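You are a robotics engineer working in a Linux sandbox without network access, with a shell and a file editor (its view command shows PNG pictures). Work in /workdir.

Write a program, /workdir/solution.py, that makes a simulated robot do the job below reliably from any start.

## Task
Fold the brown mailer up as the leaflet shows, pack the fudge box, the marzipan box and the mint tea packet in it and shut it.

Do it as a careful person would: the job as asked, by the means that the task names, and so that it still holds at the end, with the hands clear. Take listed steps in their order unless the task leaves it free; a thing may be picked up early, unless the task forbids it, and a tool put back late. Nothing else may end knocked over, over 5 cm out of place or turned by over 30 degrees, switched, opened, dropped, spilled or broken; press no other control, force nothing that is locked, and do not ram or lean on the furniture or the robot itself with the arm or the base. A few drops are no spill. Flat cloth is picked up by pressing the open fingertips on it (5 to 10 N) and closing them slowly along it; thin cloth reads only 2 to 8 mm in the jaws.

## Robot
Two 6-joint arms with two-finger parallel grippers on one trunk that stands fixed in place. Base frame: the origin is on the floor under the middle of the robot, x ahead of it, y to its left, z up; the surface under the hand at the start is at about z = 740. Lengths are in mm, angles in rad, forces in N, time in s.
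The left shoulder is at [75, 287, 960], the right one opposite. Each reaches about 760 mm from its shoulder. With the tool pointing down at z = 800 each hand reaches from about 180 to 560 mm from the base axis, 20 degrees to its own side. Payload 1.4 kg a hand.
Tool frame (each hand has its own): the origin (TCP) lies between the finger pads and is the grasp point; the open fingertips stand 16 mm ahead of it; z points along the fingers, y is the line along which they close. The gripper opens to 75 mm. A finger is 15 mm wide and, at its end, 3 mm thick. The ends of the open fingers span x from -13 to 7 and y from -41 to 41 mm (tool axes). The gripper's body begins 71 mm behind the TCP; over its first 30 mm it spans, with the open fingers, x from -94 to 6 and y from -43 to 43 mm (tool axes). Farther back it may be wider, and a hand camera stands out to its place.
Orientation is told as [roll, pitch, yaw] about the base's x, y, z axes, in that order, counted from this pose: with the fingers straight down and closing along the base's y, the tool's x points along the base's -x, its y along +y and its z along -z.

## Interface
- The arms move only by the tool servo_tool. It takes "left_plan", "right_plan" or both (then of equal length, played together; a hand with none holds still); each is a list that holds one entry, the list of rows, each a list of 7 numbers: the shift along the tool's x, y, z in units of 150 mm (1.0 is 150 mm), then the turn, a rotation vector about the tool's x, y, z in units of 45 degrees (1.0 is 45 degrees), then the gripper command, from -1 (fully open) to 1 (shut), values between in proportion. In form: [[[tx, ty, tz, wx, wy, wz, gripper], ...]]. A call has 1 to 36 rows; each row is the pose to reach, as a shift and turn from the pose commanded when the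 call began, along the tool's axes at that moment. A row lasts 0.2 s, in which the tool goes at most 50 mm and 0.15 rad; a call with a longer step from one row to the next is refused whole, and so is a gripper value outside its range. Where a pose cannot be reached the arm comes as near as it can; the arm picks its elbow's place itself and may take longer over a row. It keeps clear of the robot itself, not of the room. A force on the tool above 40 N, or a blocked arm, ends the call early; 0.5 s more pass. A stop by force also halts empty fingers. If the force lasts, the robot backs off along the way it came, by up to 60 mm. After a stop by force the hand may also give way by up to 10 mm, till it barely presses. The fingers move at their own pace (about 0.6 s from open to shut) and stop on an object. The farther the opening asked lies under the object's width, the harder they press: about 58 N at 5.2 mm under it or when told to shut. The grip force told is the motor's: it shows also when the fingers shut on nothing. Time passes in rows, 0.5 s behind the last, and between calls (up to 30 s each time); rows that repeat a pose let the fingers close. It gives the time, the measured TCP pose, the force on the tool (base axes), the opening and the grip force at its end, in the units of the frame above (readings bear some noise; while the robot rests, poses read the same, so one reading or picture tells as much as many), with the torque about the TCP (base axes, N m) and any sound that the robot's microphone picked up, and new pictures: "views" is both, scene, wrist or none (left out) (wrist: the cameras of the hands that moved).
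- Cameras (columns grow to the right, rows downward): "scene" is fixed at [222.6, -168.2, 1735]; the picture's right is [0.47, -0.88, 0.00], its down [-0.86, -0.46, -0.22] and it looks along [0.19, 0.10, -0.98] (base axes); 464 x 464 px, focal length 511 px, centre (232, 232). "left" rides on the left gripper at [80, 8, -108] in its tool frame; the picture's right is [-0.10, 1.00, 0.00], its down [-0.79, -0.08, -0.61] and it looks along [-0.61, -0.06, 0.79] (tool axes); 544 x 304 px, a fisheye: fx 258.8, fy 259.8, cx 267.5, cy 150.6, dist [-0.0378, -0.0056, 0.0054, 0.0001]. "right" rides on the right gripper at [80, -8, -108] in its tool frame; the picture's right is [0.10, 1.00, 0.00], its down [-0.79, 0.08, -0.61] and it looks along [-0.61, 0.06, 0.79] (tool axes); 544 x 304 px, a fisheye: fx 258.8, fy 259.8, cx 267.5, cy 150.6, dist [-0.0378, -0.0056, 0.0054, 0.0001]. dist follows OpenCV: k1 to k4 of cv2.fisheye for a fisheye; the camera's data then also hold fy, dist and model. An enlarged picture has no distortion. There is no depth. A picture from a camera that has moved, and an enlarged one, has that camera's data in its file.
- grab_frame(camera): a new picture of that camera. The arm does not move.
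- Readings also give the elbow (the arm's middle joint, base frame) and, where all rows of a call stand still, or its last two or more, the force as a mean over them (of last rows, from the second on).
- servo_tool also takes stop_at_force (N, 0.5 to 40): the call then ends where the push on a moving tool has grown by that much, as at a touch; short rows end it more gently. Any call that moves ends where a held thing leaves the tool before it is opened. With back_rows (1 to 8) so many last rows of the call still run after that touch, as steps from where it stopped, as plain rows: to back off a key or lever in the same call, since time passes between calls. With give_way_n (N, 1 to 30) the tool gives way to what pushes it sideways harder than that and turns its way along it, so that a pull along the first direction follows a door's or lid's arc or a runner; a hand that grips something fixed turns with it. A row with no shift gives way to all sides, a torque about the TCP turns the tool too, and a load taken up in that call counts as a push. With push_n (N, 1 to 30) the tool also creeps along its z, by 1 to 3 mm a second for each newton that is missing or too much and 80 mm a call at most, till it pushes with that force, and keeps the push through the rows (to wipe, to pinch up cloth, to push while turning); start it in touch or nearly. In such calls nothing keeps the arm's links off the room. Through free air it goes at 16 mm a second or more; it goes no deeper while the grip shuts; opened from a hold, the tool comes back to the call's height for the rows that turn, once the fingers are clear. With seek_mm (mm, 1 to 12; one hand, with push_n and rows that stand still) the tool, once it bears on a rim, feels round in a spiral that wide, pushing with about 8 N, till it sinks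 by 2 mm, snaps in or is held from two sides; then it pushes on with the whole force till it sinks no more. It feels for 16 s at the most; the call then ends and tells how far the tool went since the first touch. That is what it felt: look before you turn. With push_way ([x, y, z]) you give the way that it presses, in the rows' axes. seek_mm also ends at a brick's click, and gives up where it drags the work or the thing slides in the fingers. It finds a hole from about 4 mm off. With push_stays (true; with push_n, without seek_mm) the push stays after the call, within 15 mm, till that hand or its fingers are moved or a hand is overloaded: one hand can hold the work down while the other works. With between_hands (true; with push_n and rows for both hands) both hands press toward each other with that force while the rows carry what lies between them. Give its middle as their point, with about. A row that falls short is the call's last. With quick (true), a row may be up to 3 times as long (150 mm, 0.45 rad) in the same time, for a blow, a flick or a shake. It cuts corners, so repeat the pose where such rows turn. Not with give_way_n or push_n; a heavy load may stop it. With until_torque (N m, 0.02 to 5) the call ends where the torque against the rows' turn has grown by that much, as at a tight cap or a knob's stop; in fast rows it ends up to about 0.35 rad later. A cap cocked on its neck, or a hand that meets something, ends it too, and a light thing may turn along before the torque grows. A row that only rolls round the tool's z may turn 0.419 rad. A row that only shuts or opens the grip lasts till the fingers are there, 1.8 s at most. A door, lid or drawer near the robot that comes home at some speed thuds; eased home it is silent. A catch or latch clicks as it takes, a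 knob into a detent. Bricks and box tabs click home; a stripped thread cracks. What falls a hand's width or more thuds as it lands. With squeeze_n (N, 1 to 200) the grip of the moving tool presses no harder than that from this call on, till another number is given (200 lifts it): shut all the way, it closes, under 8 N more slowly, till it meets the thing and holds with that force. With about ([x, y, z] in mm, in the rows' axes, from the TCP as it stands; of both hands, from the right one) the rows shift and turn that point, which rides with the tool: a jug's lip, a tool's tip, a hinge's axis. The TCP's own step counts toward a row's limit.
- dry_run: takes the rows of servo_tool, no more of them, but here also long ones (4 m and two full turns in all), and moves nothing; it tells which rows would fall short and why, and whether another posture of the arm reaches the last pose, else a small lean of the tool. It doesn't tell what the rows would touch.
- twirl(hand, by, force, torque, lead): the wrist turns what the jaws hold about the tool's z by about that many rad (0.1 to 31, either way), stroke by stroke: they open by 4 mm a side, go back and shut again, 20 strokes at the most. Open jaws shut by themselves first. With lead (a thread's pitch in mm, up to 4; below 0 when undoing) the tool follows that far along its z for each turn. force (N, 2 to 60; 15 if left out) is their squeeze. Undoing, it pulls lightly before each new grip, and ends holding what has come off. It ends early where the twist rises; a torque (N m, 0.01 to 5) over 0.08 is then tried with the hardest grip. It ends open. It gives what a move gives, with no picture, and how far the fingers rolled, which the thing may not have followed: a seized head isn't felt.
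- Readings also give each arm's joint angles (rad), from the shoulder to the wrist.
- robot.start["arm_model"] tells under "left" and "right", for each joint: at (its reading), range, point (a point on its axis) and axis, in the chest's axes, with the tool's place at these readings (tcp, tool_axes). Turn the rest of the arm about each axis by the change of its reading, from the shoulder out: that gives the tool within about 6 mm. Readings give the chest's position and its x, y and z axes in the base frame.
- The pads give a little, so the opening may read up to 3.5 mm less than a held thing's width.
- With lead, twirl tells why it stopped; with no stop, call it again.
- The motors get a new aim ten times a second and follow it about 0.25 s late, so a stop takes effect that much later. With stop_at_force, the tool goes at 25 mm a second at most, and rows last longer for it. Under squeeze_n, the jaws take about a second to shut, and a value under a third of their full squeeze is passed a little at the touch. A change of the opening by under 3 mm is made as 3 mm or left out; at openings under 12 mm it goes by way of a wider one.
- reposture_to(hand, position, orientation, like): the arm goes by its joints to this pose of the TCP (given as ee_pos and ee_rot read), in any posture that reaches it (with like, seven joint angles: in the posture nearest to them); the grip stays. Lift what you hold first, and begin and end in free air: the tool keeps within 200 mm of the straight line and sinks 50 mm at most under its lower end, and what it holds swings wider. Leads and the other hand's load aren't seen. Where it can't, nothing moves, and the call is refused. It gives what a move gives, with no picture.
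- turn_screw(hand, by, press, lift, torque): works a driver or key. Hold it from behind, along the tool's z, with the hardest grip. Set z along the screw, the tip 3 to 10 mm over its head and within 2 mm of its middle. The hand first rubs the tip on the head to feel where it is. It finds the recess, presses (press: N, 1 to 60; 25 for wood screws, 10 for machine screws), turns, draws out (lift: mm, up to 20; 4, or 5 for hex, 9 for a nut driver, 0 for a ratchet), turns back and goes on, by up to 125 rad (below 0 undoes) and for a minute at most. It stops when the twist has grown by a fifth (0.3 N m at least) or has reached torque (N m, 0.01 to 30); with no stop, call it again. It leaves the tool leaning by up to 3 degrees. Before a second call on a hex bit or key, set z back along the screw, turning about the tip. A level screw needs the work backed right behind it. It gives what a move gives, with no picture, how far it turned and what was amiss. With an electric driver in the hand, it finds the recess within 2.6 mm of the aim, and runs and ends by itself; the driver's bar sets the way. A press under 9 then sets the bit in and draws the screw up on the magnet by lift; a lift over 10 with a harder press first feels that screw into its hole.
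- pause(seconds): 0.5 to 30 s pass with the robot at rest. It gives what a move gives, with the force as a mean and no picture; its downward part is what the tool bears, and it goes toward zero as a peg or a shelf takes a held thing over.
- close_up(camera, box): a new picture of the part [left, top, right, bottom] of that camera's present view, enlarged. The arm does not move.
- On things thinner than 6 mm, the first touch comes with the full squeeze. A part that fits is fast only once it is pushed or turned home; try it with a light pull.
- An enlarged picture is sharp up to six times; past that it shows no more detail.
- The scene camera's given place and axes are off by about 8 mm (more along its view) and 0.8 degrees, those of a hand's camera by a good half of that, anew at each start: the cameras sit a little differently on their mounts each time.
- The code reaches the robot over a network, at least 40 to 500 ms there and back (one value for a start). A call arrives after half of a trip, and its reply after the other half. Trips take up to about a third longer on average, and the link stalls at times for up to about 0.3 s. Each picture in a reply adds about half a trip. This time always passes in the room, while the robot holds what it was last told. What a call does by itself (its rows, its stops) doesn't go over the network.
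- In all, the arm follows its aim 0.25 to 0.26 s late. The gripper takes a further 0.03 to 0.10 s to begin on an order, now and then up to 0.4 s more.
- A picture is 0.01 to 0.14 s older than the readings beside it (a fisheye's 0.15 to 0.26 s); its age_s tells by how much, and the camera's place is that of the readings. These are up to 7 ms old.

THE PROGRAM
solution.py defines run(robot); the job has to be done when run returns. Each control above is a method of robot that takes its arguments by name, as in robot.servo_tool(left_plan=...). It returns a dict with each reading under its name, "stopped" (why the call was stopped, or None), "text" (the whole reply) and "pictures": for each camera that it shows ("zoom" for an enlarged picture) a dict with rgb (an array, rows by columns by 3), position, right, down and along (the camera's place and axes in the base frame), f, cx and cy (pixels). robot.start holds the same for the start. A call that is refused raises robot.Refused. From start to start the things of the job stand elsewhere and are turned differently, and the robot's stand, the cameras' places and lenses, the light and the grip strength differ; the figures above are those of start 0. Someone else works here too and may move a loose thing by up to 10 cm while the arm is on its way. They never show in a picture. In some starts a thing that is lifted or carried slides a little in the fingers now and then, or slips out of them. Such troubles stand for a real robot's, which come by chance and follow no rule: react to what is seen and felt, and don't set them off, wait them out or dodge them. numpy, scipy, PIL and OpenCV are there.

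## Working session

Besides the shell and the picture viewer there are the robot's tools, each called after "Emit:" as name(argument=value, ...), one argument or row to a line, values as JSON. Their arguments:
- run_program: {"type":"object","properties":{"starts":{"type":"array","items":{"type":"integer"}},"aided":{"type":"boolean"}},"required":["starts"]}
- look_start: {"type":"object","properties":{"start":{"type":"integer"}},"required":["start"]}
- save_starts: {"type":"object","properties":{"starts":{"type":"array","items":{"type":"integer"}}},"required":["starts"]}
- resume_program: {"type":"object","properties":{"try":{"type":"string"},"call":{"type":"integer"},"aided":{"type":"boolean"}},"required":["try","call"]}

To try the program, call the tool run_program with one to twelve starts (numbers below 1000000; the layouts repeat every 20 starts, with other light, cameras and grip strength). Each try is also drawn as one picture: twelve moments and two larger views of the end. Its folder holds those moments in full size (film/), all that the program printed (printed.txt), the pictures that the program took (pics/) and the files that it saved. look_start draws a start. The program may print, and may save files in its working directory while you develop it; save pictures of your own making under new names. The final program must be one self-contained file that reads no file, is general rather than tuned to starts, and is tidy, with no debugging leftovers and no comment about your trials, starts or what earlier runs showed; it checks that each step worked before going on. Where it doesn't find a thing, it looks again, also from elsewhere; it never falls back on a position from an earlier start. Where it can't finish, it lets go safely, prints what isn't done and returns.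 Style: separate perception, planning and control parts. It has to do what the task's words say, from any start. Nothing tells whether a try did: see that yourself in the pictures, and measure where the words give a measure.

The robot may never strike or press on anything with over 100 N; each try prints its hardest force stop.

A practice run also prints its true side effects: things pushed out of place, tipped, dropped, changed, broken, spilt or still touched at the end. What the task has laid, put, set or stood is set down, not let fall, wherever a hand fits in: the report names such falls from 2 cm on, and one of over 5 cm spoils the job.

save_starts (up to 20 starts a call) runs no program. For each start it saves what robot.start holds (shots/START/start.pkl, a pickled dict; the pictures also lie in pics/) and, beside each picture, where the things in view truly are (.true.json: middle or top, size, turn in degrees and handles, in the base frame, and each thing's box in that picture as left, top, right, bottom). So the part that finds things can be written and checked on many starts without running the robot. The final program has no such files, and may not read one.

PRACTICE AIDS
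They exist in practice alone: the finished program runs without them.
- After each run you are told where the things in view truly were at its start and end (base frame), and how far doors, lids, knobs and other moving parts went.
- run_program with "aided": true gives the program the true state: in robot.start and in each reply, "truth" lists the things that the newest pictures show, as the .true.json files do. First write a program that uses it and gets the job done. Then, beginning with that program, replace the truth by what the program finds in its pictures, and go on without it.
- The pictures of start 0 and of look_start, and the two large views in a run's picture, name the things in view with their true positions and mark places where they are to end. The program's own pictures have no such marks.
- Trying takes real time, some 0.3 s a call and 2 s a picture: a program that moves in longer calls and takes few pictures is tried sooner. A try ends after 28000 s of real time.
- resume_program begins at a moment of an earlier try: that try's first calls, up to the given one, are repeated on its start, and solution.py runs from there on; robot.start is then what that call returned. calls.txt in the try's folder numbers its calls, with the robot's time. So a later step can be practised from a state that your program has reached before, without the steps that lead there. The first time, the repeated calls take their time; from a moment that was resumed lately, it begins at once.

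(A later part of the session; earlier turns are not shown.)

```bash
cd /workdir; cat src/a_geometry.py src/b_mailer.py src/c_arm.py
```

```text
"""Fold the brown mailer, pack three things in it and shut it.

Lengths are in mm, forces in N and angles in degrees unless a name says otherwise.
A pose is a 4 x 4 matrix.
"""
import re

import cv2
import numpy as np
from scipy import ndimage
from scipy.spatial.transform import Rotation

# ---------------------------------------------------------------- geometry

X, Y, UP = np.eye(3)
TABLE_Z = 740.0
FINGERS_DOWN = np.diag([-1.0, 1.0, -1.0])
SIDE = {"left": 1, "right": -1}
OTHER = {"left": "right", "right": "left"}


def vec(*values):
    return np.array(values, float)


def unit(v):
    return np.asarray(v, float) / np.linalg.norm(v)


def sin(deg):
    return np.sin(np.radians(deg))


def cos(deg):
    return np.cos(np.radians(deg))


def wrap(deg, period=360.0):
    return (deg + period / 2) % period - period / 2


def rotation(rotvec):
    return cv2.Rodrigues(np.asarray(rotvec, float))[0]


def rotvec_of(matrix):
    return Rotation.from_matrix(matrix[:3, :3]).as_rotvec()


def pose(matrix=np.eye(3), position=(0, 0, 0)):
    out = np.eye(4)
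    out[:3, :3] = matrix
    out[:3, 3] = position
    return out


def shift(*offset):
    return pose(position=np.ravel(offset))


def turn(axis, deg, through=(0, 0, 0)):
    """The motion that turns about a line."""
    matrix = rotation(unit(axis) * np.radians(deg))
    return pose(matrix, through - matrix @ through)


def inverse(t):
    return pose(t[:3, :3].T, -t[:3, :3].T @ t[:3, 3])


def apply(t, points):
    return np.asarray(points, float) @ t[:3, :3].T + t[:3, 3]


def blend(a, b, part):
    matrix = a[:3, :3] @ rotation(part * rotvec_of(a[:3, :3].T @ b[:3, :3]))
    return pose(matrix, a[:3, 3] + part * (b[:3, 3] - a[:3, 3]))


def distance(a, b):
    return np.linalg.norm(a[:3, 3] - b[:3, 3])


def on_table(x, y, yaw):
    return shift(x, y, TABLE_Z) @ turn(UP, yaw)


def yaw_of(t):
    return np.degrees(np.arctan2(t[1, 0] - t[0, 1], t[0, 0] + t[1, 1]))


def tool_pose(point, along, closing, tool_point=(0, 0, 16)):
    """The tool pose that puts tool_point at point, with the fingers pointing along a direction."""
    z = unit(along)
    y = unit(closing - z * np.dot(closing, z))
    matrix = np.column_stack([np.cross(y, z), y, z])
    return pose(matrix, point - matrix @ tool_point)


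# ---------------------------------------------------------------- the mailer's build
# Mailer axes: u towards the lid, v to the left, z up from the table. Panels are given as they lie flat.

CARD = 3.0
BASE_U, BASE_V = 59.0, 93.2
EAR_V, WING_V = 89.8, 82.4
WALL_TOP_V, INNER_V, SIDE_EDGE_V = 156.2, 163.1, 223.0
FRONT_EDGE_U, LID_U, FLAP_U, FLAP_EDGE_U = -121.0, 122.0, 235.0, 290.5


class Panel:
    """A flat piece of the blank, hinged to its parent along a crease. The base tips about its back edge."""

    def __init__(self, parent, crease, outward, outline):
        self.parent = parent
        self.crease = vec(*crease, CARD / 2)
        self.outward = vec(*outward, 0)
        self.axis = np.cross(self.outward, UP)
        self.outline = np.array(outline, float)
        if cv2.contourArea(self.outline.astype(np.float32), True) < 0:
            self.outline = self.outline[::-1]


def both_halves(half):
    return half + [(u, -v) for u, v in reversed(half)]


def build_panels():
    notch = [(FRONT_EDGE_U + 10.5 * sin(a), 10.5 * cos(a)) for a in (0, 36, 72)]
    panels = {
        "base": Panel(None, (BASE_U, 0), (-1, 0), both_halves([(-BASE_U, BASE_V), (BASE_U, BASE_V)])),
        "front": Panel("base", (-BASE_U, 0), (-1, 0), both_halves([(-BASE_U, EAR_V), (FRONT_EDGE_U, EAR_V)] + notch)),
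        "back": Panel("base", (BASE_U, 0), (1, 0), both_halves([(BASE_U, EAR_V), (LID_U, EAR_V)])),
        "lid": Panel("back", (LID_U, 0), (1, 0), both_halves([(LID_U, WING_V), (FLAP_U, WING_V)])),
        "flap": Panel("lid", (FLAP_U, 0), (1, 0), both_halves([(FLAP_U, 76.5), (268, 76), (277, 74.5), (284, 70),
                                                               (288.5, 63), (FLAP_EDGE_U, 55)])),
    }
    ear = [(61.5, EAR_V), (61.5, 140), (65.5, 143.8), (102.5, 143.8), (117, 120), (119.5, EAR_V)]
    wing = [(124.5, WING_V), (126.5, 91), (131.5, 100), (140, 111), (151, 121), (174, 134.8), (210.5, 134.8),
            (228.5, WING_V)]
    outer = [(-59.7, BASE_V), (-59.7, WALL_TOP_V), (59.7, WALL_TOP_V), (59.7, BASE_V)]
    top = [(-56, WALL_TOP_V), (-56, INNER_V), (56, INNER_V), (56, WALL_TOP_V)]
    edge = [(20, SIDE_EDGE_V), (22, SIDE_EDGE_V + 2.3), (40, SIDE_EDGE_V + 2.3), (42, SIDE_EDGE_V), (52.5, SIDE_EDGE_V),
            (55.7, INNER_V)]
    inner = [(-u, v) for u, v in reversed(edge)] + edge
    for side, s in SIDE.items():
        for name, parent, crease_u, crease_v, outline in (
                ("front ear", "front", -90, EAR_V, [(-u, v) for u, v in ear]),
                ("back ear", "back", 90, EAR_V, ear),
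                ("wing", "lid", 180, WING_V, wing),
                ("outer", "base", 0, BASE_V, outer),
                ("top", f"{side} outer", 0, WALL_TOP_V, top),
                ("inner", f"{side} top", 0, INNER_V, inner)):
            panels[f"{side} {name}"] = Panel(parent, (crease_u, s * crease_v), (0, s), [(u, s * v) for u, v in outline])
    return panels


PANELS = build_panels()
NAMES = list(PANELS)
ITEMS = {"fudge box": vec(82, 42, 18), "marzipan box": vec(78, 36, 18), "mint tea packet": vec(74, 44, 18)}


def folded(name, angles):
    """The motion that takes a panel from flat to its place at these crease angles, in the mailer's axes."""
    t = np.eye(4)
    while name:
        panel = PANELS[name]
        t = turn(panel.axis, angles.get(name, 0.0), panel.crease) @ t
        name = panel.parent
    return t


# ---------------------------------------------------------------- the robot's build

JOINTS = [0, 1, 3, 4, 5, 6]
STIFFNESS = vec(320, 320, 320, 15, 15, 10)
TRUNK_FRONT, TRUNK_TOP, SHOULDER_RADIUS = 146.0, 868.0, 44.0
REACH_MARGIN, HARD_STOP = 0.015, 0.05
TIP = vec(0, 0, 16)
HAND_BALLS = np.array([(x, s * y, z, radius) for s in (1, -1) for x, y, z, radius in
                       ((-10, 42, -15, 32), (-40, 20, -85, 66), (100, 28, -108, 12), (100, 28, -142, 12))], float)
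HAND_BLOCKS = np.array([((-30, -45, -17), (6, 45, 16)), ((-55, -52, -38), (6, 52, -17)), ((-100, -56, -200), (20, 56, -38)),
                        ((0, -28, -142), (100, 28, -108))], float)


class Arm:
    """Kinematics of one arm."""

    def __init__(self, start, hand):
        model = start["arm_model"][hand]
        chest = vec(*start["chest position"])
        self.at = np.array(model["at"], float)[JOINTS]
        self.range = np.array(model["range"], float)[JOINTS]
        self.points = np.array(model["point"], float)[JOINTS] + chest
        self.axes = np.array([unit(model["axis"][j]) for j in JOINTS])
        self.tool = pose(Rotation.from_matrix(np.array(model["tool_axes"], float).T).as_matrix(), model["tcp"] + chest)
        self.home = vec(0, 0, 1, 1, 1, 0) * np.pi / 2
        self.home_tool, points, axes = self.forward(self.home)
        self.signs = np.sign([axes[0, 2], axes[4, 0], axes[5, 2]])
        self.shoulder = points[0]
        wrist = vec(points[5, 0], points[5, 1], points[4, 2])
        self.wrist_in_tool = apply(inverse(self.home_tool), wrist)
        links = np.diff(np.vstack([points[:4], wrist]), axis=0)
        self.links = links[:, 0] + 1j * links[:, 2]

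    def forward(self, q):
        """The tool's pose, and each joint's point and axis."""
        t, points, axes = np.eye(4), [], []
        for point, axis, angle in zip(self.points, self.axes, q - self.at):
            points.append(apply(t, point))
            axes.append(t[:3, :3] @ axis)
            t = t @ turn(axis, np.degrees(angle), point)
        return t @ self.tool, np.array(points), np.array(axes)

    def solve(self, t):
        """The joint angles for a pose, and their least distance (rad) to a limit: below 0 out of reach."""
        wrist = apply(t, self.wrist_in_tool) - self.shoulder
        azimuth = np.arctan2(wrist[1], wrist[0])
        m = rotation(-azimuth * UP) @ t[:3, :3] @ self.home_tool[:3, :3].T
        pitch = np.arctan2(m[0, 2], m[2, 2])
        swing, roll = -np.arcsin(np.clip(m[1, 2], -1, 1)), np.arctan2(m[1, 0], m[1, 1])
        base, upper, fore, last = self.links
        goal = np.hypot(wrist[0], wrist[1]) + 1j * wrist[2] - base - last * np.exp(-1j * pitch)
        bend = (abs(goal) ** 2 - abs(upper) ** 2 - abs(fore) ** 2) / (2 * abs(upper * fore))
        elbow = np.arccos(np.clip(bend, -1, 1)) + np.angle(fore / upper)
        lift = np.angle((upper + fore * np.exp(-1j * elbow)) / goal)
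        q = self.home + vec(self.signs[0] * azimuth, lift, elbow, pitch - lift - elbow,
                            self.signs[1] * swing, self.signs[2] * roll)
        return q, min((q - self.range[:, 0]).min(), (self.range[:, 1] - q).min(), 0.55 * (0.992 - bend))

    def room(self, t):
        """How far (rad) a pose stays from the joints' limits and from the trunk; below 0 it is out of reach."""
        q, margin = self.solve(t)
        joints = self.forward(q)[1]
        points = np.vstack([apply(t, HAND_BALLS[:, :3]), joints[3:5]])
        radii = np.r_[HAND_BALLS[:, 3], 59, 49]
        beyond = points[:, ::2] - (TRUNK_FRONT, TRUNK_TOP)
        gaps = np.hypot(*np.maximum(beyond, 0).T) + np.minimum(beyond.max(1), 0) - radii
        to_shoulder = np.linalg.norm(points - joints[1], axis=1) - radii - SHOULDER_RADIUS
        return min(margin, gaps.min() / 200, to_shoulder.min() / 200)

    def eased(self, t, command=lambda t: t, margin=REACH_MARGIN):
        """The command for a pose, which is leant about the fingertips as little as the reach demands.

        The command has to keep to the joints' ranges, and the pose itself to their hard stops.
        """
        def room(t):
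            return min(self.room(command(t)), self.solve(t)[1] + HARD_STOP)

        if room(t) > margin:
            return command(t)
        tip = apply(t, TIP)
        for deg in range(3, 40, 3):
            best = max((turn(vec(cos(way), sin(way), 0), deg, tip) @ t for way in range(0, 360, 45)), key=room)
            if room(best) > margin:
                return command(best)
        return command(t)

    def loaded(self, t, force, at, moment):
        """The pose to command so that the soft joints, held at t, exert a force and a moment (N m)."""
        q, _ = self.solve(t)
        here, points, axes = self.forward(q)
        torque = np.cross(axes, at - points) @ force / 1000 + axes @ moment
        return self.forward(q + torque / STIFFNESS)[0] @ inverse(here) @ t


def hand_gap(t, points):
    """How near the hand, at a pose of its tool, comes to some points."""
    local = apply(inverse(t), points)[:, None]
    return np.linalg.norm(local - np.clip(local, HAND_BLOCKS[:, 0], HAND_BLOCKS[:, 1]), axis=2).min(initial=100)
```

```bash
cd /workdir; cat src/d_vision.py
```

```text
# ---------------------------------------------------------------- perception: pictures

CARD_TINT = vec(0.24, 0.37)
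GRIPPER_IN_PICTURE = np.s_[280:300, 200:340]
COARSE = 4


def ramp(values, zero, one):
    return np.clip((values - zero) / (one - zero), 0, 1)


def tints(rgb):
    """Log ratios red to green and green to blue, and the log brightness."""
    logs = np.log(cv2.GaussianBlur(rgb.astype(np.float32), (0, 0), 0.7) + 4)
    return logs[..., 0] - logs[..., 1], logs[..., 1] - logs[..., 2], logs.max(2)


def colour_cast(rgb):
    """How far the card in a picture is off its usual tint; None if little card shows."""
    red, yellow, light = tints(rgb)
    card = (red > 0.13) & (red < 0.42) & (yellow > 0.27) & (yellow < 0.65) & (light > np.log(90))
    return vec(np.median(red[card]), np.median(yellow[card])) - CARD_TINT if card.mean() > 0.03 else None


class View:
    """A hand's picture, its camera, and how much each pixel looks like card, like a hand or like an item."""

    def __init__(self, picture, cast):
        axes = np.column_stack([picture["right"], picture["down"], picture["along"]])
        self.pose = pose(Rotation.from_matrix(axes).as_matrix(), picture["position"])
        self.focal, self.centre = vec(picture["f"], picture["fy"]), vec(picture["cx"], picture["cy"])
        self.angles = np.linspace(0, 1.45, 300)
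        self.radii = self.angles * np.polyval([*picture["dist"][::-1], 1], self.angles ** 2)
        self.rgb = picture["rgb"]
        red, yellow, self.light = tints(self.rgb)
        self.red, self.yellow = red, yellow = red - float(cast[0]), yellow - float(cast[1])
        brown, off_brown = 0.53 * red + 0.85 * yellow, 0.85 * red - 0.53 * yellow
        over_hand = self.light - float(np.median(self.light[GRIPPER_IN_PICTURE]))
        self.card = ramp(brown - 0.14 * ramp(over_hand, 0.7, 0.2), 0.27, 0.38) * ramp(abs(off_brown + 0.01), 0.17, 0.08)
        self.items = {"fudge box": ramp(yellow, 0.7, 0.9) * ramp(off_brown, -0.12, -0.22) * ramp(red, -0.1, 0),
                      "marzipan box": ramp(red, 0.35, 0.55) * ramp(off_brown, 0.17, 0.3),
                      "mint tea packet": ramp(0.7 * yellow - 0.7 * red, 0.42, 0.58) * ramp(red, -0.15, -0.27)}
        coloured = np.maximum.reduce(list(self.items.values()))
        self.dark = ramp(over_hand + 0.35 * ramp(off_brown, -0.08, -0.16), 0.85, 0.65) * (1 - np.maximum(self.card, coloured))
        self.cover = np.maximum(self.dark, coloured)
        self.size = vec(*self.light.shape[::-1])
        self.evidence = cv2.resize(self.card - np.clip(1 - self.card - self.cover, 0, 1), None, fx=1 / COARSE,
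                                   fy=1 / COARSE, interpolation=cv2.INTER_AREA)

    def pixels(self, points):
        """Where points, given in the camera's axes, show."""
        aside = np.hypot(points[:, 0], points[:, 1]) + 1e-9
        radius = np.interp(np.arctan2(aside, points[:, 2]), self.angles, self.radii)
        return self.centre + self.focal * points[:, :2] * (radius / aside)[:, None]

    def rays(self, pixels):
        """The directions, in the camera's axes, in which pixels look."""
        flat = (pixels - self.centre) / self.focal
        radius = np.hypot(flat[:, 0], flat[:, 1]) + 1e-9
        angle = np.interp(radius, self.radii, self.angles)
        return np.column_stack([flat * (np.sin(angle) / radius)[:, None], np.cos(angle)])

    def shows(self, pixels):
        in_circle = np.hypot(*((pixels - self.centre) / self.focal).T) < 1.02
        return in_circle & (pixels > 2).all(1) & (pixels < self.size - 3).all(1)

    def profiles(self, layer, pixels, normals, steps):
        """A layer's values along each normal, averaged a little across it."""
        along = pixels[:, None] + normals[:, None] * steps[:, None]
        sideways = (normals[:, ::-1] * (1.5, -1.5))[:, None]
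        return np.mean([cv2.remap(layer, (along + k * sideways).astype(np.float32), None, cv2.INTER_LINEAR,
                                  borderMode=cv2.BORDER_REPLICATE) for k in (-1, 0, 1)], axis=0)

    def plain_patches(self):
        """Numbers the stretches of the picture that show no edge, no card and no hand; the rest is 0."""
        slopes = [cv2.Sobel(cv2.GaussianBlur(layer, (0, 0), 1.2), cv2.CV_32F, *way, scale=1 / 8)
                  for layer in (self.light, self.red, self.yellow) for way in ((1, 0), (0, 1))]
        plain = (np.linalg.norm(slopes, axis=0) < 0.03) & (self.card < 0.3) & (self.dark < 0.5)
        return ndimage.label(ndimage.minimum_filter(plain, 3))[0]

    def card_within(self, polygons):
        """How much more card than ground shows within polygons, given in the camera's axes."""
        mask = np.zeros(self.evidence.shape, np.uint8)
        corners = ((self.pixels(np.vstack(polygons)) + 0.5) / COARSE - 0.5) * 16
        for polygon in np.split(corners.astype(np.int32), np.cumsum([len(p) for p in polygons])[:-1]):
            cv2.fillPoly(mask, [polygon], 1, shift=4)
        return float((mask * self.evidence).sum())


# ---------------------------------------------------------------- perception: fitting outlines to pictures

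def twist(x, about=(0, 0, 0)):
    """The motion of a shift x[:3] and a turn x[3:] about a point."""
    matrix = rotation(np.radians(x[3:6]))
    return pose(matrix, x[:3] + about - matrix @ about)


def rigid_slopes(points, outward, frame):
    """How far points go outward for each unit of a twist in a frame's own axes."""
    matrix = frame[:3, :3]
    return np.hstack([outward @ matrix, np.radians(np.cross(points - frame[:3, 3], outward) @ matrix)])


class Outline:
    """Points of a model's outline in a camera's axes, and how they go outward with each parameter."""

    def __init__(self, points, outward, slopes, lengths, before_itself=None):
        self.points, self.outward, self.slopes, self.lengths = points, outward, slopes, lengths
        self.before_itself = np.zeros(len(points), bool) if before_itself is None else before_itself


class Looks:
    """What tells a thing in a view: its own pixels, those that may hide it, and the layers that change at its edge."""

    def __init__(self, view, own, cover, layers):
        self.view, self.own, self.cover, self.layers = view, own, cover, layers

    def edges(self, pixels, normals, before_itself, spreads):
        """The likeliest offset of the edge along each normal, its clearness (0 to 1), and whether it is covered."""
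        reach = int(min(45, 3 * spreads.max() + 3))
        steps = np.arange(-reach - 7.0, reach + 8)
        own, cover, light = (self.view.profiles(layer, pixels, normals, steps)
                             for layer in (self.own, self.cover, self.view.light))

        def mean(values, first, last):
            return sum(values[:, 7 + k:8 + k + 2 * reach] for k in range(first, last + 1)) / (last + 1 - first)

        ground = np.clip(1 - own - cover, 0, 1)
        to_ground = (0.5 * (mean(ground, 1, 1) - mean(ground, -1, -1) + mean(ground, 1, 3) - mean(ground, -3, -1))
                     * ramp(mean(own, -7, -2), 0.15, 0.6))
        to_itself = (np.tanh(abs(mean(light, 1, 2) - mean(light, -2, -1)) / 0.25)
                     * ramp(mean(own, -7, -1), 0.3, 0.7) * ramp(mean(own, 2, 6), 0.5, 0.9))
        strength = np.where(before_itself[:, None], to_itself, to_ground)
        offsets = steps[7:-7]
        peaks = (strength >= np.roll(strength, 1, 1)) & (strength >= np.roll(strength, -1, 1))
        best = (peaks * strength / (1 + (offsets / (1.5 * spreads[:, None])) ** 2)).argmax(1)
        found = offsets[best] + ~before_itself * self.halfway(pixels + normals * offsets[best][:, None], normals)
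        covered = np.maximum(mean(cover, -6, -3), mean(cover, 2, 5))[:, reach] > 0.5
        return found, ramp(strength[np.arange(len(best)), best], 0.15, 0.6), covered

    def halfway(self, pixels, normals):
        """How far along each normal the colour is half way from the inner to the outer one."""
        colours = np.dstack([self.view.profiles(layer, pixels, normals, np.arange(-5.0, 6)) for layer in self.layers])
        inner = colours[:, :3].mean(1)
        change = colours[:, -3:].mean(1) - inner
        part = np.einsum("nkc,nc->nk", colours[:, 2:-2] - inner[:, None], change)
        return np.clip(3.5 - np.clip(part / ((change ** 2).sum(1)[:, None] + 1e-4), 0, 1).sum(1), -1.5, 1.5)

    def match(self, outline, prior):
        """Pairs an outline with edges. For each point: offset, spread, clearness, worth, whether seen, and slopes."""
        pixels = self.view.pixels(outline.points)
        normals = (self.view.pixels(outline.points + 0.1 * outline.outward) - pixels) * 10
        scale = np.linalg.norm(normals, axis=1)
        slopes = outline.slopes * scale[:, None]
        spreads = np.hypot(np.sqrt(((slopes @ prior) * slopes).sum(1)), 1 + 0.3 * scale)
        offsets, clear, covered = self.edges(pixels, normals / scale[:, None], outline.before_itself, spreads)
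        worth = np.minimum(1, scale * outline.lengths / 10) * np.where(outline.before_itself, 0.4, 1)
        return offsets, spreads, clear, worth, ~covered, slopes


class Fit:
    """The parameters that lay a model's outlines on the edges in pictures, near a Gaussian prior about zero."""

    def __init__(self, all_looks, model, prior, rounds=8):
        firmness = np.linalg.inv(prior)
        self.x, self.covariance, self.share, self.support, self.against = np.zeros(len(prior)), prior, 0.0, 0.0, 0.0
        for index in range(rounds):
            self.outlines = model(self.x)
            matches = [looks.match(outline, prior * 0.27 ** index)
                       for looks, outline in zip(all_looks, self.outlines) if len(outline.points)]
            if not matches:
                return
            offsets, spreads, clear, worth, seen, slopes = (np.concatenate(values) for values in zip(*matches))
            step = np.zeros(len(prior))
            for _ in range(3):
                weights = worth * clear / (1 + ((offsets - slopes @ step) / spreads) ** 2) ** 2 / (1.5 * spreads) ** 2
                normal = slopes.T * weights @ slopes + firmness
                step = np.linalg.solve(normal, slopes.T * weights @ offsets - firmness @ self.x)
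            self.x = self.x + step
        self.covariance = np.linalg.inv(normal)
        self.worth, self.agrees = worth * seen, (clear > 0.3) & (abs(offsets - slopes @ step) < 1.5 * spreads)
        self.support, self.against = self.worth @ self.agrees, self.worth @ ~self.agrees
        self.share = self.support / (self.support + self.against + 1)


def polyline(corners, spacing):
    """Points along a line through corners, and its direction at each."""
    points, directions = [], []
    for a, b in zip(corners, corners[1:]):
        count = max(1, round(np.linalg.norm(b - a) / spacing))
        points += [a + (b - a) * (k + 0.5) / count for k in range(count)]
        directions += [unit(b - a)] * count
    return np.array(points), np.array(directions)


def across(points, directions):
    """Unit vectors at right angles to lines and to the rays that see them, and how unshortened the lines show."""
    normals = np.cross(directions, points / np.linalg.norm(points, axis=1)[:, None])
    extent = np.linalg.norm(normals, axis=1) + 1e-9
    return normals / extent[:, None], extent


FINGER_OUTLINE = np.array([(6, 18.5, -36), (6, 14.8, -27), (6, 10.3, -17), (6, 6, -3), (6, 2.9, 16.3), (6, 0, 16.2),
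                           (-5.5, 0, 16), (-21.8, 0, -4.5), (-34, 0, -25)])


def find_mount(view, tool, width):
    """Where the camera truly sits in the tool's axes, told by the outline of the open fingers; None if unclear."""
    nominal = inverse(view.pose) @ tool
    sides = [(s, *polyline((FINGER_OUTLINE + width / 2 * Y) * (1, s, 1), 1.5)) for s in (1, -1)]
    places = np.vstack([points for _, points, _ in sides])
    directions = np.vstack([s * along for s, _, along in sides])

    def model(x):
        frame = nominal @ twist(x)
        points = apply(frame, places)
        outward, extent = across(points, directions @ frame[:3, :3].T)
        return [Outline(points, -outward, rigid_slopes(points, -outward, frame), 4 * extent)]

    fit = Fit([Looks(view, view.dark, 0 * view.dark, [view.light])], model, np.diag(vec(5, 5, 5, 0.4, 0.4, 0.4) ** 2), 9)
    return inverse(nominal @ twist(fit.x)) if fit.share > 0.92 else None


# ---------------------------------------------------------------- perception: how the mailer looks

def panel_rim():
    """Points along the panels' rims: panel, place, direction, and whether the rim is a crease there."""
    rim = []
    for index, (name, panel) in enumerate(PANELS.items()):
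        hinges = [p for n, p in PANELS.items() if p.parent and name in (n, p.parent)]
        corners = [vec(*corner, CARD / 2) for corner in (*panel.outline, panel.outline[0])]
        for point, direction in zip(*polyline(corners, 5)):
            crease = any(abs((point - p.crease) @ p.outward) + abs(direction @ p.outward) < 0.1 for p in hinges)
            rim.append((index, *point, *direction, crease))
    rim = np.array(rim)
    return rim[:, 0].astype(int), rim[:, 1:4], rim[:, 4:7], rim[:, 7] > 0


def panel_faces():
    """The planes that bound each panel, outward normal first."""
    faces = []
    for panel in PANELS.values():
        hull = cv2.convexHull(panel.outline.astype(np.float32))[:, 0].astype(float)
        normals = [unit((b[1] - a[1], a[0] - b[0], 0)) for a, b in zip(hull, np.roll(hull, -1, 0))]
        faces.append(np.array([(0, 0, 1, -CARD), (0, 0, -1, 0)] + [(*n, -n[:2] @ a) for n, a in zip(normals, hull)]))
    return faces


def lineage(name):
    return [name] + lineage(PANELS[name].parent) if name else []


RIM_PANEL, RIM_PLACE, RIM_DIRECTION, RIM_IS_CREASE = panel_rim()
FACES = panel_faces()
FIRST_FACE = np.cumsum([0] + [len(faces) for faces in FACES[:-1]])
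MOVED_BY = np.array([[crease in lineage(name) for crease in NAMES] for name in NAMES])


class Shape:
    """The mailer at some crease angles, in the axes of a camera."""

    def __init__(self, place, angles):
        self.place, frames = place, {None: place}
        for (name, panel), angle in zip(PANELS.items(), angles):
            frames[name] = frames[panel.parent] @ turn(panel.axis, angle, panel.crease)
        self.frames = np.array([frames[name] for name in NAMES])
        self.rim = np.einsum("nij,nj->ni", self.frames[RIM_PANEL, :3, :3], RIM_PLACE) + self.frames[RIM_PANEL, :3, 3]

    def polygons(self):
        return [self.rim[RIM_PANEL == index][::2] for index in range(len(NAMES))]

    def depths(self, points):
        """How far the ray towards each point goes to each panel; infinite where it misses."""
        faces = np.vstack([faces @ inverse(frame) for faces, frame in zip(FACES, self.frames)]).astype(np.float32)
        slope = faces[:, :3] @ (points.T / np.linalg.norm(points, axis=1)).astype(np.float32) + np.float32(1e-9)
        reach = -faces[:, 3:] / slope
        enter = np.maximum.reduceat(np.where(slope < 0, reach, 0), FIRST_FACE)
        leave = np.minimum.reduceat(np.where(slope > 0, reach, np.inf), FIRST_FACE)
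        return np.where(enter < leave, enter, np.inf)

    def outline(self, view):
        """Where card ends in the picture; the parameters are the place's twist and the crease angles."""
        matrices, ranges = self.frames[RIM_PANEL, :3, :3], np.linalg.norm(self.rim, axis=1)
        along = np.einsum("nij,nj->ni", matrices, RIM_DIRECTION)
        outward, extent = across(self.rim, along)
        outward *= np.sign((outward * np.cross(along, matrices[:, :, 2])).sum(1))[:, None]
        half = np.where(RIM_IS_CREASE, 1, abs((outward * matrices[:, :, 2]).sum(1))) * CARD / 2
        shown = np.flatnonzero(view.shows(view.pixels(self.rim)) & (extent > 0.3) & (ranges > 30))
        rim = self.rim + outward * half[:, None]
        beside = rim + outward * (1.0 + ranges / 200)[:, None]
        behind, before = np.split(self.depths(np.vstack([beside[shown], self.rim[shown]])) - np.tile(ranges[shown], 2), 2, 1)
        before[RIM_PANEL[shown], np.arange(len(shown))] = np.inf
        clear = (before.min(0) > -5) & (behind.min(0) > 9)
        rim, outward, panels, extent = (values[shown[clear]] for values in (rim, outward, RIM_PANEL, extent))
        pivots = np.array([apply(frame, panel.crease) for frame, panel in zip(self.frames, PANELS.values())])
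        axes = np.array([frame[:3, :3] @ panel.axis for frame, panel in zip(self.frames, PANELS.values())])
        swings = np.einsum("nkj,kj->nk", np.cross(rim[:, None] - pivots, outward[:, None]), axes)
        slopes = np.hstack([rigid_slopes(rim, outward, self.place), np.radians(swings) * MOVED_BY[panels]])
        return Outline(rim, outward, slopes, 5 * extent, np.isfinite(behind.min(0)[clear]))
```

```bash
cd /workdir; cat src/e_sight.py
```

```text
# ---------------------------------------------------------------- perception: the items

def block_outline(frame, size, view, swell):
    """The outline of a block that stands on a frame's origin, in a camera's axes; blur makes it swell or shrink."""
    eye = inverse(frame)[:3, 3] - UP * size[2] / 2
    places, directions = [np.zeros((0, 3))], [np.zeros((0, 3))]
    for a, b, c in ((0, 1, 2), (1, 2, 0), (2, 0, 1)):
        for sign_a, sign_b in ((1, 1), (1, -1), (-1, 1), (-1, -1)):
            if (eye[a] * sign_a > size[a] / 2) != (eye[b] * sign_b > size[b] / 2):
                ends = np.zeros((2, 3))
                ends[:, a], ends[:, b], ends[:, c] = sign_a, sign_b, (-1, 1)
                points, along = polyline((ends + UP) * size / 2, 3)
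                places.append(points)
                directions.append(along)
    points = apply(frame, np.vstack(places))
    outward, extent = across(points, np.vstack(directions) @ frame[:3, :3].T)
    outward *= np.sign(((points - apply(frame, UP * size[2] / 2)) * outward).sum(1))[:, None]
    shown = view.shows(view.pixels(points))
    slopes = np.column_stack([rigid_slopes(points, outward, frame), np.ones(len(points))])
    return Outline((points + swell * outward)[shown], outward[shown], slopes[shown], 6 * extent[shown])


def item_blobs(name, view, camera, floor):
    """Rough poses of the patches that have an item's colour and no more than about its size."""
    length, width, height = ITEMS[name]
    mask = cv2.morphologyEx((view.items[name] > 0.5).astype(np.uint8), cv2.MORPH_CLOSE, np.ones((5, 5), np.uint8))
    for contour in cv2.findContours(mask, cv2.RETR_EXTERNAL, cv2.CHAIN_APPROX_NONE)[0]:
        rays = view.rays(contour[:, 0].astype(float)) @ camera[:3, :3].T
        if len(rays) < 30 or rays[:, 2].max() > -0.25:
            continue
        spots = (camera[:3, 3] + rays * (floor + 0.6 * height - camera[2, 3]) / rays[:, 2:])[:, :2].astype(np.float32)
        centre, sides, yaw = cv2.minAreaRect(spots)
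        if 0.3 * length * width < cv2.contourArea(spots) and max(sides) < length + 35 and min(sides) < width + 35:
            for quarter in (0, 90):
                yield shift(*centre, floor) @ turn(UP, yaw + quarter)


def find_item(name, view, camera, floor=TABLE_Z):
    """The pose of an item in a view and how well it fits; None if it does not show clearly."""
    closed = cv2.morphologyEx(view.items[name], cv2.MORPH_CLOSE, np.ones((7, 7), np.uint8))
    looks = Looks(view, closed, view.dark * (1 - closed), [view.red, view.yellow])
    found = []
    for guess in item_blobs(name, view, camera, floor):
        place = inverse(camera) @ guess
        fit = Fit([looks], lambda x: [block_outline(place @ twist(x), ITEMS[name], view, x[6])],
                  np.diag(vec(8, 8, 1, 0.2, 0.2, 12, 1.2) ** 2))
        variance = np.diag(fit.covariance)[[0, 1, 5]].max()
        if fit.share > 0.6 and variance < 16:
            found.append((fit.share - variance / 40, guess @ twist(fit.x[:6] * (1, 1, 0, 0, 0, 1))))
    return max(found, key=lambda pair: pair[0], default=None)


# ---------------------------------------------------------------- perception: the free table

class Ground:
    """A map of the free table: plain ground that reaches to the blank with no edge between, and what lies on it."""

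    CELL = 5.0
    XS, YS = np.arange(150, 750, CELL), np.arange(-550, 550, CELL)

    def __init__(self, blank, sightings):
        points = np.stack(np.meshgrid(self.XS, self.YS, [TABLE_Z], indexing="ij"), -1).reshape(-1, 3)
        self.free, votes = self.cells(blank, 15), 0
        beside = (self.cells(blank, 25) & ~self.cells(blank, 10)).ravel()
        for view, camera in sightings:
            pixels = view.pixels(apply(inverse(camera), points))
            shown, patches = view.shows(pixels), np.zeros(len(points), int)
            patches[shown] = view.plain_patches()[tuple(np.int32(pixels[shown]).T[::-1])]
            votes += (patches > 0) & (np.bincount(patches, beside)[patches] >= 8)
        self.free |= votes.reshape(self.free.shape) >= 2

    def cells(self, polygons, margin=0):
        mask = np.zeros((len(self.XS), len(self.YS)), np.uint8)
        for polygon in polygons:
            cv2.fillPoly(mask, [np.int32(np.round((polygon[:, 1::-1] - (self.YS[0], self.XS[0])) / self.CELL))], 1)
        return ndimage.distance_transform_edt(mask == 0) * self.CELL <= margin

    def add(self, polygons):
        self.free = ndimage.binary_closing(self.free | self.cells(polygons, 12), iterations=4)

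    def share_free(self, polygon):
        return self.free[self.cells([polygon])].mean()

    def middle(self, y):
        """The middle of the free table's width where the mailer is worked, or as near to it as 60 mm from y."""
        free = self.YS[self.free[(self.XS > 290) & (self.XS < 450)].mean(0) > 0.4]
        return np.clip((free.min(initial=y) + free.max(initial=y)) / 2, y - 60, y + 60)


# ---------------------------------------------------------------- perception: what is believed

ARM_DOUBT = vec(1.5, 1.5, 1.5, 2.2, 2.2, 2.5, 0.4, 0.4, 0.7, 0.5, 5, 8, 5)
ARM_SAG = vec(0, 0, 0, 0, 0, 0, 0, 0, 0.8, 1.4, 0, 0, 0)
PICTURE_DOUBT = vec(0.8, 0.8, 0.5, 0.25, 0.25, 0.25)
ARM_STATE = {"left": np.s_[0:13], "right": np.s_[13:26]}
BOX_STATE, ANGLE_STATE = np.s_[26:32], np.s_[32:49]
STATES = 49
GOOD_SHARE, SURE_SHARE = 0.7, 0.85


class ArmError:
    """How a hand truly lies off its reading: joint offsets, joints that sag under its weight, and a shift."""

    def __init__(self, arm, hand):
        self.arm, self.values = arm, ARM_SAG
        self.middle = self.joint_slopes(pose(FINGERS_DOWN, (360, 80 * SIDE[hand], 800)))[:3]

    def joint_slopes(self, t):
        """The tool's twist about its TCP for each joint parameter."""
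        _, points, axes = self.arm.forward(self.arm.solve(t)[0])
        levers = np.cross(axes, apply(t, (-20, 0, -110)) - points) @ -UP / 100
        turns = np.hstack([np.eye(6), np.diag(levers)[:, 1:5]])
        return np.vstack([np.radians(np.cross(axes, t[:3, 3] - points)).T, axes.T]) @ turns

    def slopes(self, t):
        slopes = self.joint_slopes(t)
        slopes[:3] -= self.middle
        return np.hstack([slopes, np.eye(6, 3)])

    def true_pose(self, read):
        return twist(self.slopes(read) @ self.values, read[:3, 3]) @ read

    def read_pose(self, true):
        read = true
        for _ in range(2):
            read = read @ inverse(self.true_pose(read)) @ true
        return read


class Shot:
    """A hand's picture, with the pose that the hand read and its camera's place on it."""

    def __init__(self, hand, view, read, mount, error):
        self.hand, self.view, self.read, self.mount = hand, view, read, mount
        self.slopes = error.slopes(read)
        self.looks = Looks(view, view.card, view.cover, [view.red, view.yellow])

    def camera(self, errors, noise=0.0):
        return twist(self.slopes @ errors[ARM_STATE[self.hand]] + noise, self.read[:3, 3]) @ self.read @ self.mount


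class Belief:
    """The arms' errors, the mailer's place and its crease angles, with their covariance."""

    def __init__(self, errors, box, angles, covariance):
        self.errors, self.box, self.angles, self.covariance = errors, box, angles, covariance
        self.share = self.support = self.against = self.score = 0.0

    @staticmethod
    def at_start(box):
        doubts = np.r_[ARM_DOUBT, ARM_DOUBT, 1, 1, 0.3, 0.15, 0.15, 1, np.full(len(NAMES), 0.2)]
        return Belief(np.r_[ARM_SAG, ARM_SAG], box, dict.fromkeys(NAMES, 0.0), np.diag(doubts ** 2))

    def assuming(self, angles=(), doubt=8.0, box=None, slide=0.0):
        """The belief after a change: some creases at new angles, and the mailer moved, give or take a slide."""
        added = np.zeros(STATES)
        added[BOX_STATE] = vec(1, 1, 0, 0, 0, 0.4) * slide
        added[ANGLE_STATE] = [doubt * (name in angles and (name != "base" or angles[name] > 0)) for name in NAMES]
        return Belief(self.errors, self.box if box is None else box, {**self.angles, **dict(angles)},
                      self.covariance + np.diag(added ** 2))

    def knowing(self, angles):
        """The belief with some creases at angles that are beyond doubt."""
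        free = np.ones(STATES)
        free[ANGLE_STATE] = [name not in angles for name in NAMES]
        covariance = self.covariance * np.outer(free, free) + np.diag(1 - free) * 0.2
        return Belief(self.errors, self.box, {**self.angles, **angles}, covariance)

    def rocked(self):
        """The belief that the mailer has rocked from its base onto its back wall, or the other way."""
        return self.assuming({"base": 0 if self.angles["base"] > 5 else self.angles["back"], "back": self.angles["back"]})

    def doubt(self, crease):
        return np.sqrt(np.diag(self.covariance)[ANGLE_STATE][NAMES.index(crease)])

    def overlap(self, shots):
        """A function that tells, for a pose of the mailer, how well its silhouette covers the card in the pictures."""
        polygons = Shape(np.eye(4), [self.angles[name] for name in NAMES]).polygons()
        cameras = [(shot.view, inverse(shot.camera(self.errors))) for shot in shots]
        return lambda box: sum(view.card_within([apply(eye @ box, p) for p in polygons]) for view, eye in cameras)

    def searched(self, shots, step=48.0):
        """The belief with the mailer slid, in ever smaller steps, to where its silhouette fits best."""
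        overlap = self.overlap(shots)
        best = overlap(self.box), self.box
        while step > 2:
            moves = [shift(s * step * way) for way in (X, Y) for s in (1, -1)] + [turn(UP, s * step / 3) for s in (1, -1)]
            tried = max(((overlap(best[1] @ move), best[1] @ move) for move in moves), key=lambda pair: pair[0])
            best, step = (tried, step) if tried[0] > best[0] else (best, step / 2)
        return self.assuming(box=best[1], slide=8)

    def fitted(self, shots):
        """The belief refined by pictures; its share and score tell how well they agree with it."""
        angles = np.array([self.angles[name] for name in NAMES])
        noises = [np.s_[STATES + 6 * k:STATES + 6 * k + 6] for k in range(len(shots))]

        def outline(x, shot, noise):
            eye = inverse(shot.camera(self.errors + x[:BOX_STATE.start], x[noise]))
            found = Shape(eye @ self.box @ twist(x[BOX_STATE]), angles + x[ANGLE_STATE]).outline(shot.view)
            by_hand = -rigid_slopes(found.points, found.outward, eye @ shift(shot.read[:3, 3]))
            slopes = np.zeros((len(by_hand), len(x)))
            slopes[:, BOX_STATE.start:STATES], slopes[:, noise] = found.slopes, by_hand
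            slopes[:, ARM_STATE[shot.hand]] = by_hand @ shot.slopes
            found.slopes = slopes
            return found

        prior = np.diag(np.r_[np.zeros(STATES), np.tile(PICTURE_DOUBT, len(shots)) ** 2])
        prior[:STATES, :STATES] = self.covariance
        fit = Fit([shot.looks for shot in shots], lambda x: [outline(x, *pair) for pair in zip(shots, noises)], prior)
        after = Belief(self.errors + fit.x[:BOX_STATE.start], self.box @ twist(fit.x[BOX_STATE]),
                       dict(zip(NAMES, angles + fit.x[ANGLE_STATE])), fit.covariance[:STATES, :STATES])
        after.share, after.support, after.against, after.fit = fit.share, fit.support, fit.against, fit
        after.score = fit.support - fit.against + after.overlap(shots)(after.box) / 8
        return after


class Sight:
    """Keeps the belief up to date from the hands' pictures."""

    def __init__(self, errors):
        self.errors, self.belief, self.ground, self.items = errors, None, None, {}
        self.casts, self.mounts = {hand: [] for hand in SIDE}, {hand: [] for hand in SIDE}

    def learn_camera(self, hand, picture, read, width):
        """Notes a camera's colour cast and its place on the hand."""
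        cast = colour_cast(picture["rgb"])
        self.casts[hand] += [] if cast is None else [cast]
        mount = find_mount(self.view(hand, picture), read, width)
        self.mounts[hand] += [] if mount is None else [mount]

    def view(self, hand, picture):
        return View(picture, np.median(self.casts[hand] or [(0, 0)], axis=0))

    def shot(self, hand, picture, read):
        view = self.view(hand, picture)
        mounts = self.mounts[hand] or [inverse(read) @ view.pose]
        mount = pose(Rotation.from_matrix([m[:3, :3] for m in mounts]).mean().as_matrix(), np.median(mounts, axis=0)[:3, 3])
        return Shot(hand, view, read, mount, self.errors[hand])

    def adopt(self, belief):
        self.belief = belief
        for hand, error in self.errors.items():
            error.values = belief.errors[ARM_STATE[hand]]

    def find_blank(self, shots):
        """Looks for the flat blank anywhere before the robot; tells whether it was found."""
        guesses = [Belief.at_start(on_table(360, 0, yaw)).searched(shots, 96) for yaw in (-40, 0, 40)]
        best = max((guess.assuming(slide=15).fitted(shots) for guess in guesses), key=lambda belief: belief.score)
        if best.share > GOOD_SHARE and best.support > 40:
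            self.adopt(best)
        return self.belief is best

    def refine(self, shots, prior):
        """Adopts the fit of a belief to pictures if they agree with it, and returns the fit."""
        fitted = prior.fitted(shots)
        if fitted.share > GOOD_SHARE:
            self.adopt(fitted)
        return fitted

    @staticmethod
    def likeliest(shots, priors):
        return max((prior.fitted(shots) for prior in priors), key=lambda fit: fit.score)

    def ranked(self, shots, priors):
        """The fits of rival beliefs, the best first; the mailer is sought farther off if none fits well."""
        fits = [prior.fitted(shots) for prior in priors]
        if max(fit.share for fit in fits) < SURE_SHARE:
            priors = priors + [prior.rocked() for prior in priors if 10 < prior.angles["back"] < 70]
            fits += [prior.searched(shots).fitted(shots) for prior in priors]
        return sorted(fits, key=lambda fit: -fit.score)

    def map_ground(self, shots):
        blank = Shape(self.belief.box, np.zeros(len(NAMES))).polygons()
        self.ground = Ground(blank, [(shot.view, shot.camera(self.belief.errors)) for shot in shots])

    def spot_items(self, shots, names, floor=TABLE_Z):
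        """Notes where the named items show in the pictures; tells whether all of them did."""
        complete = True
        for name in names:
            found = [find_item(name, shot.view, shot.camera(self.belief.errors), floor) for shot in shots]
            if any(found):
                self.items[name] = max(filter(None, found), key=lambda pair: pair[0])[1]
            complete &= any(found)
        return complete

    def span_in_tray(self, name, shot):
        """How far across the tray an item reaches that lies in it; None if it is not seen to lie there."""
        eye = inverse(self.belief.box) @ shot.camera(self.belief.errors)
        mask = cv2.morphologyEx((shot.view.items[name] > 0.5).astype(np.uint8), cv2.MORPH_OPEN, np.ones((3, 3), np.uint8))
        patches = ndimage.label(ndimage.maximum_filter(mask, 5))[0][mask > 0]
        rays = shot.view.rays(np.argwhere(mask)[:, ::-1].astype(float)) @ eye[:3, :3].T
        spots = (eye[:3, 3] + rays * (CARD + ITEMS[name][2] - eye[2, 3]) / rays[:, 2:])[:, :2]
        inside = (abs(spots) < (BASE_U, BASE_V)).all(1)
        largest = patches == np.bincount(patches[inside], minlength=1).argmax()
        if (largest & inside).sum() > max(300, 0.9 * largest.sum()):
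            return tuple(np.percentile(spots[largest & inside, 1], (1, 99)))
        return None
```

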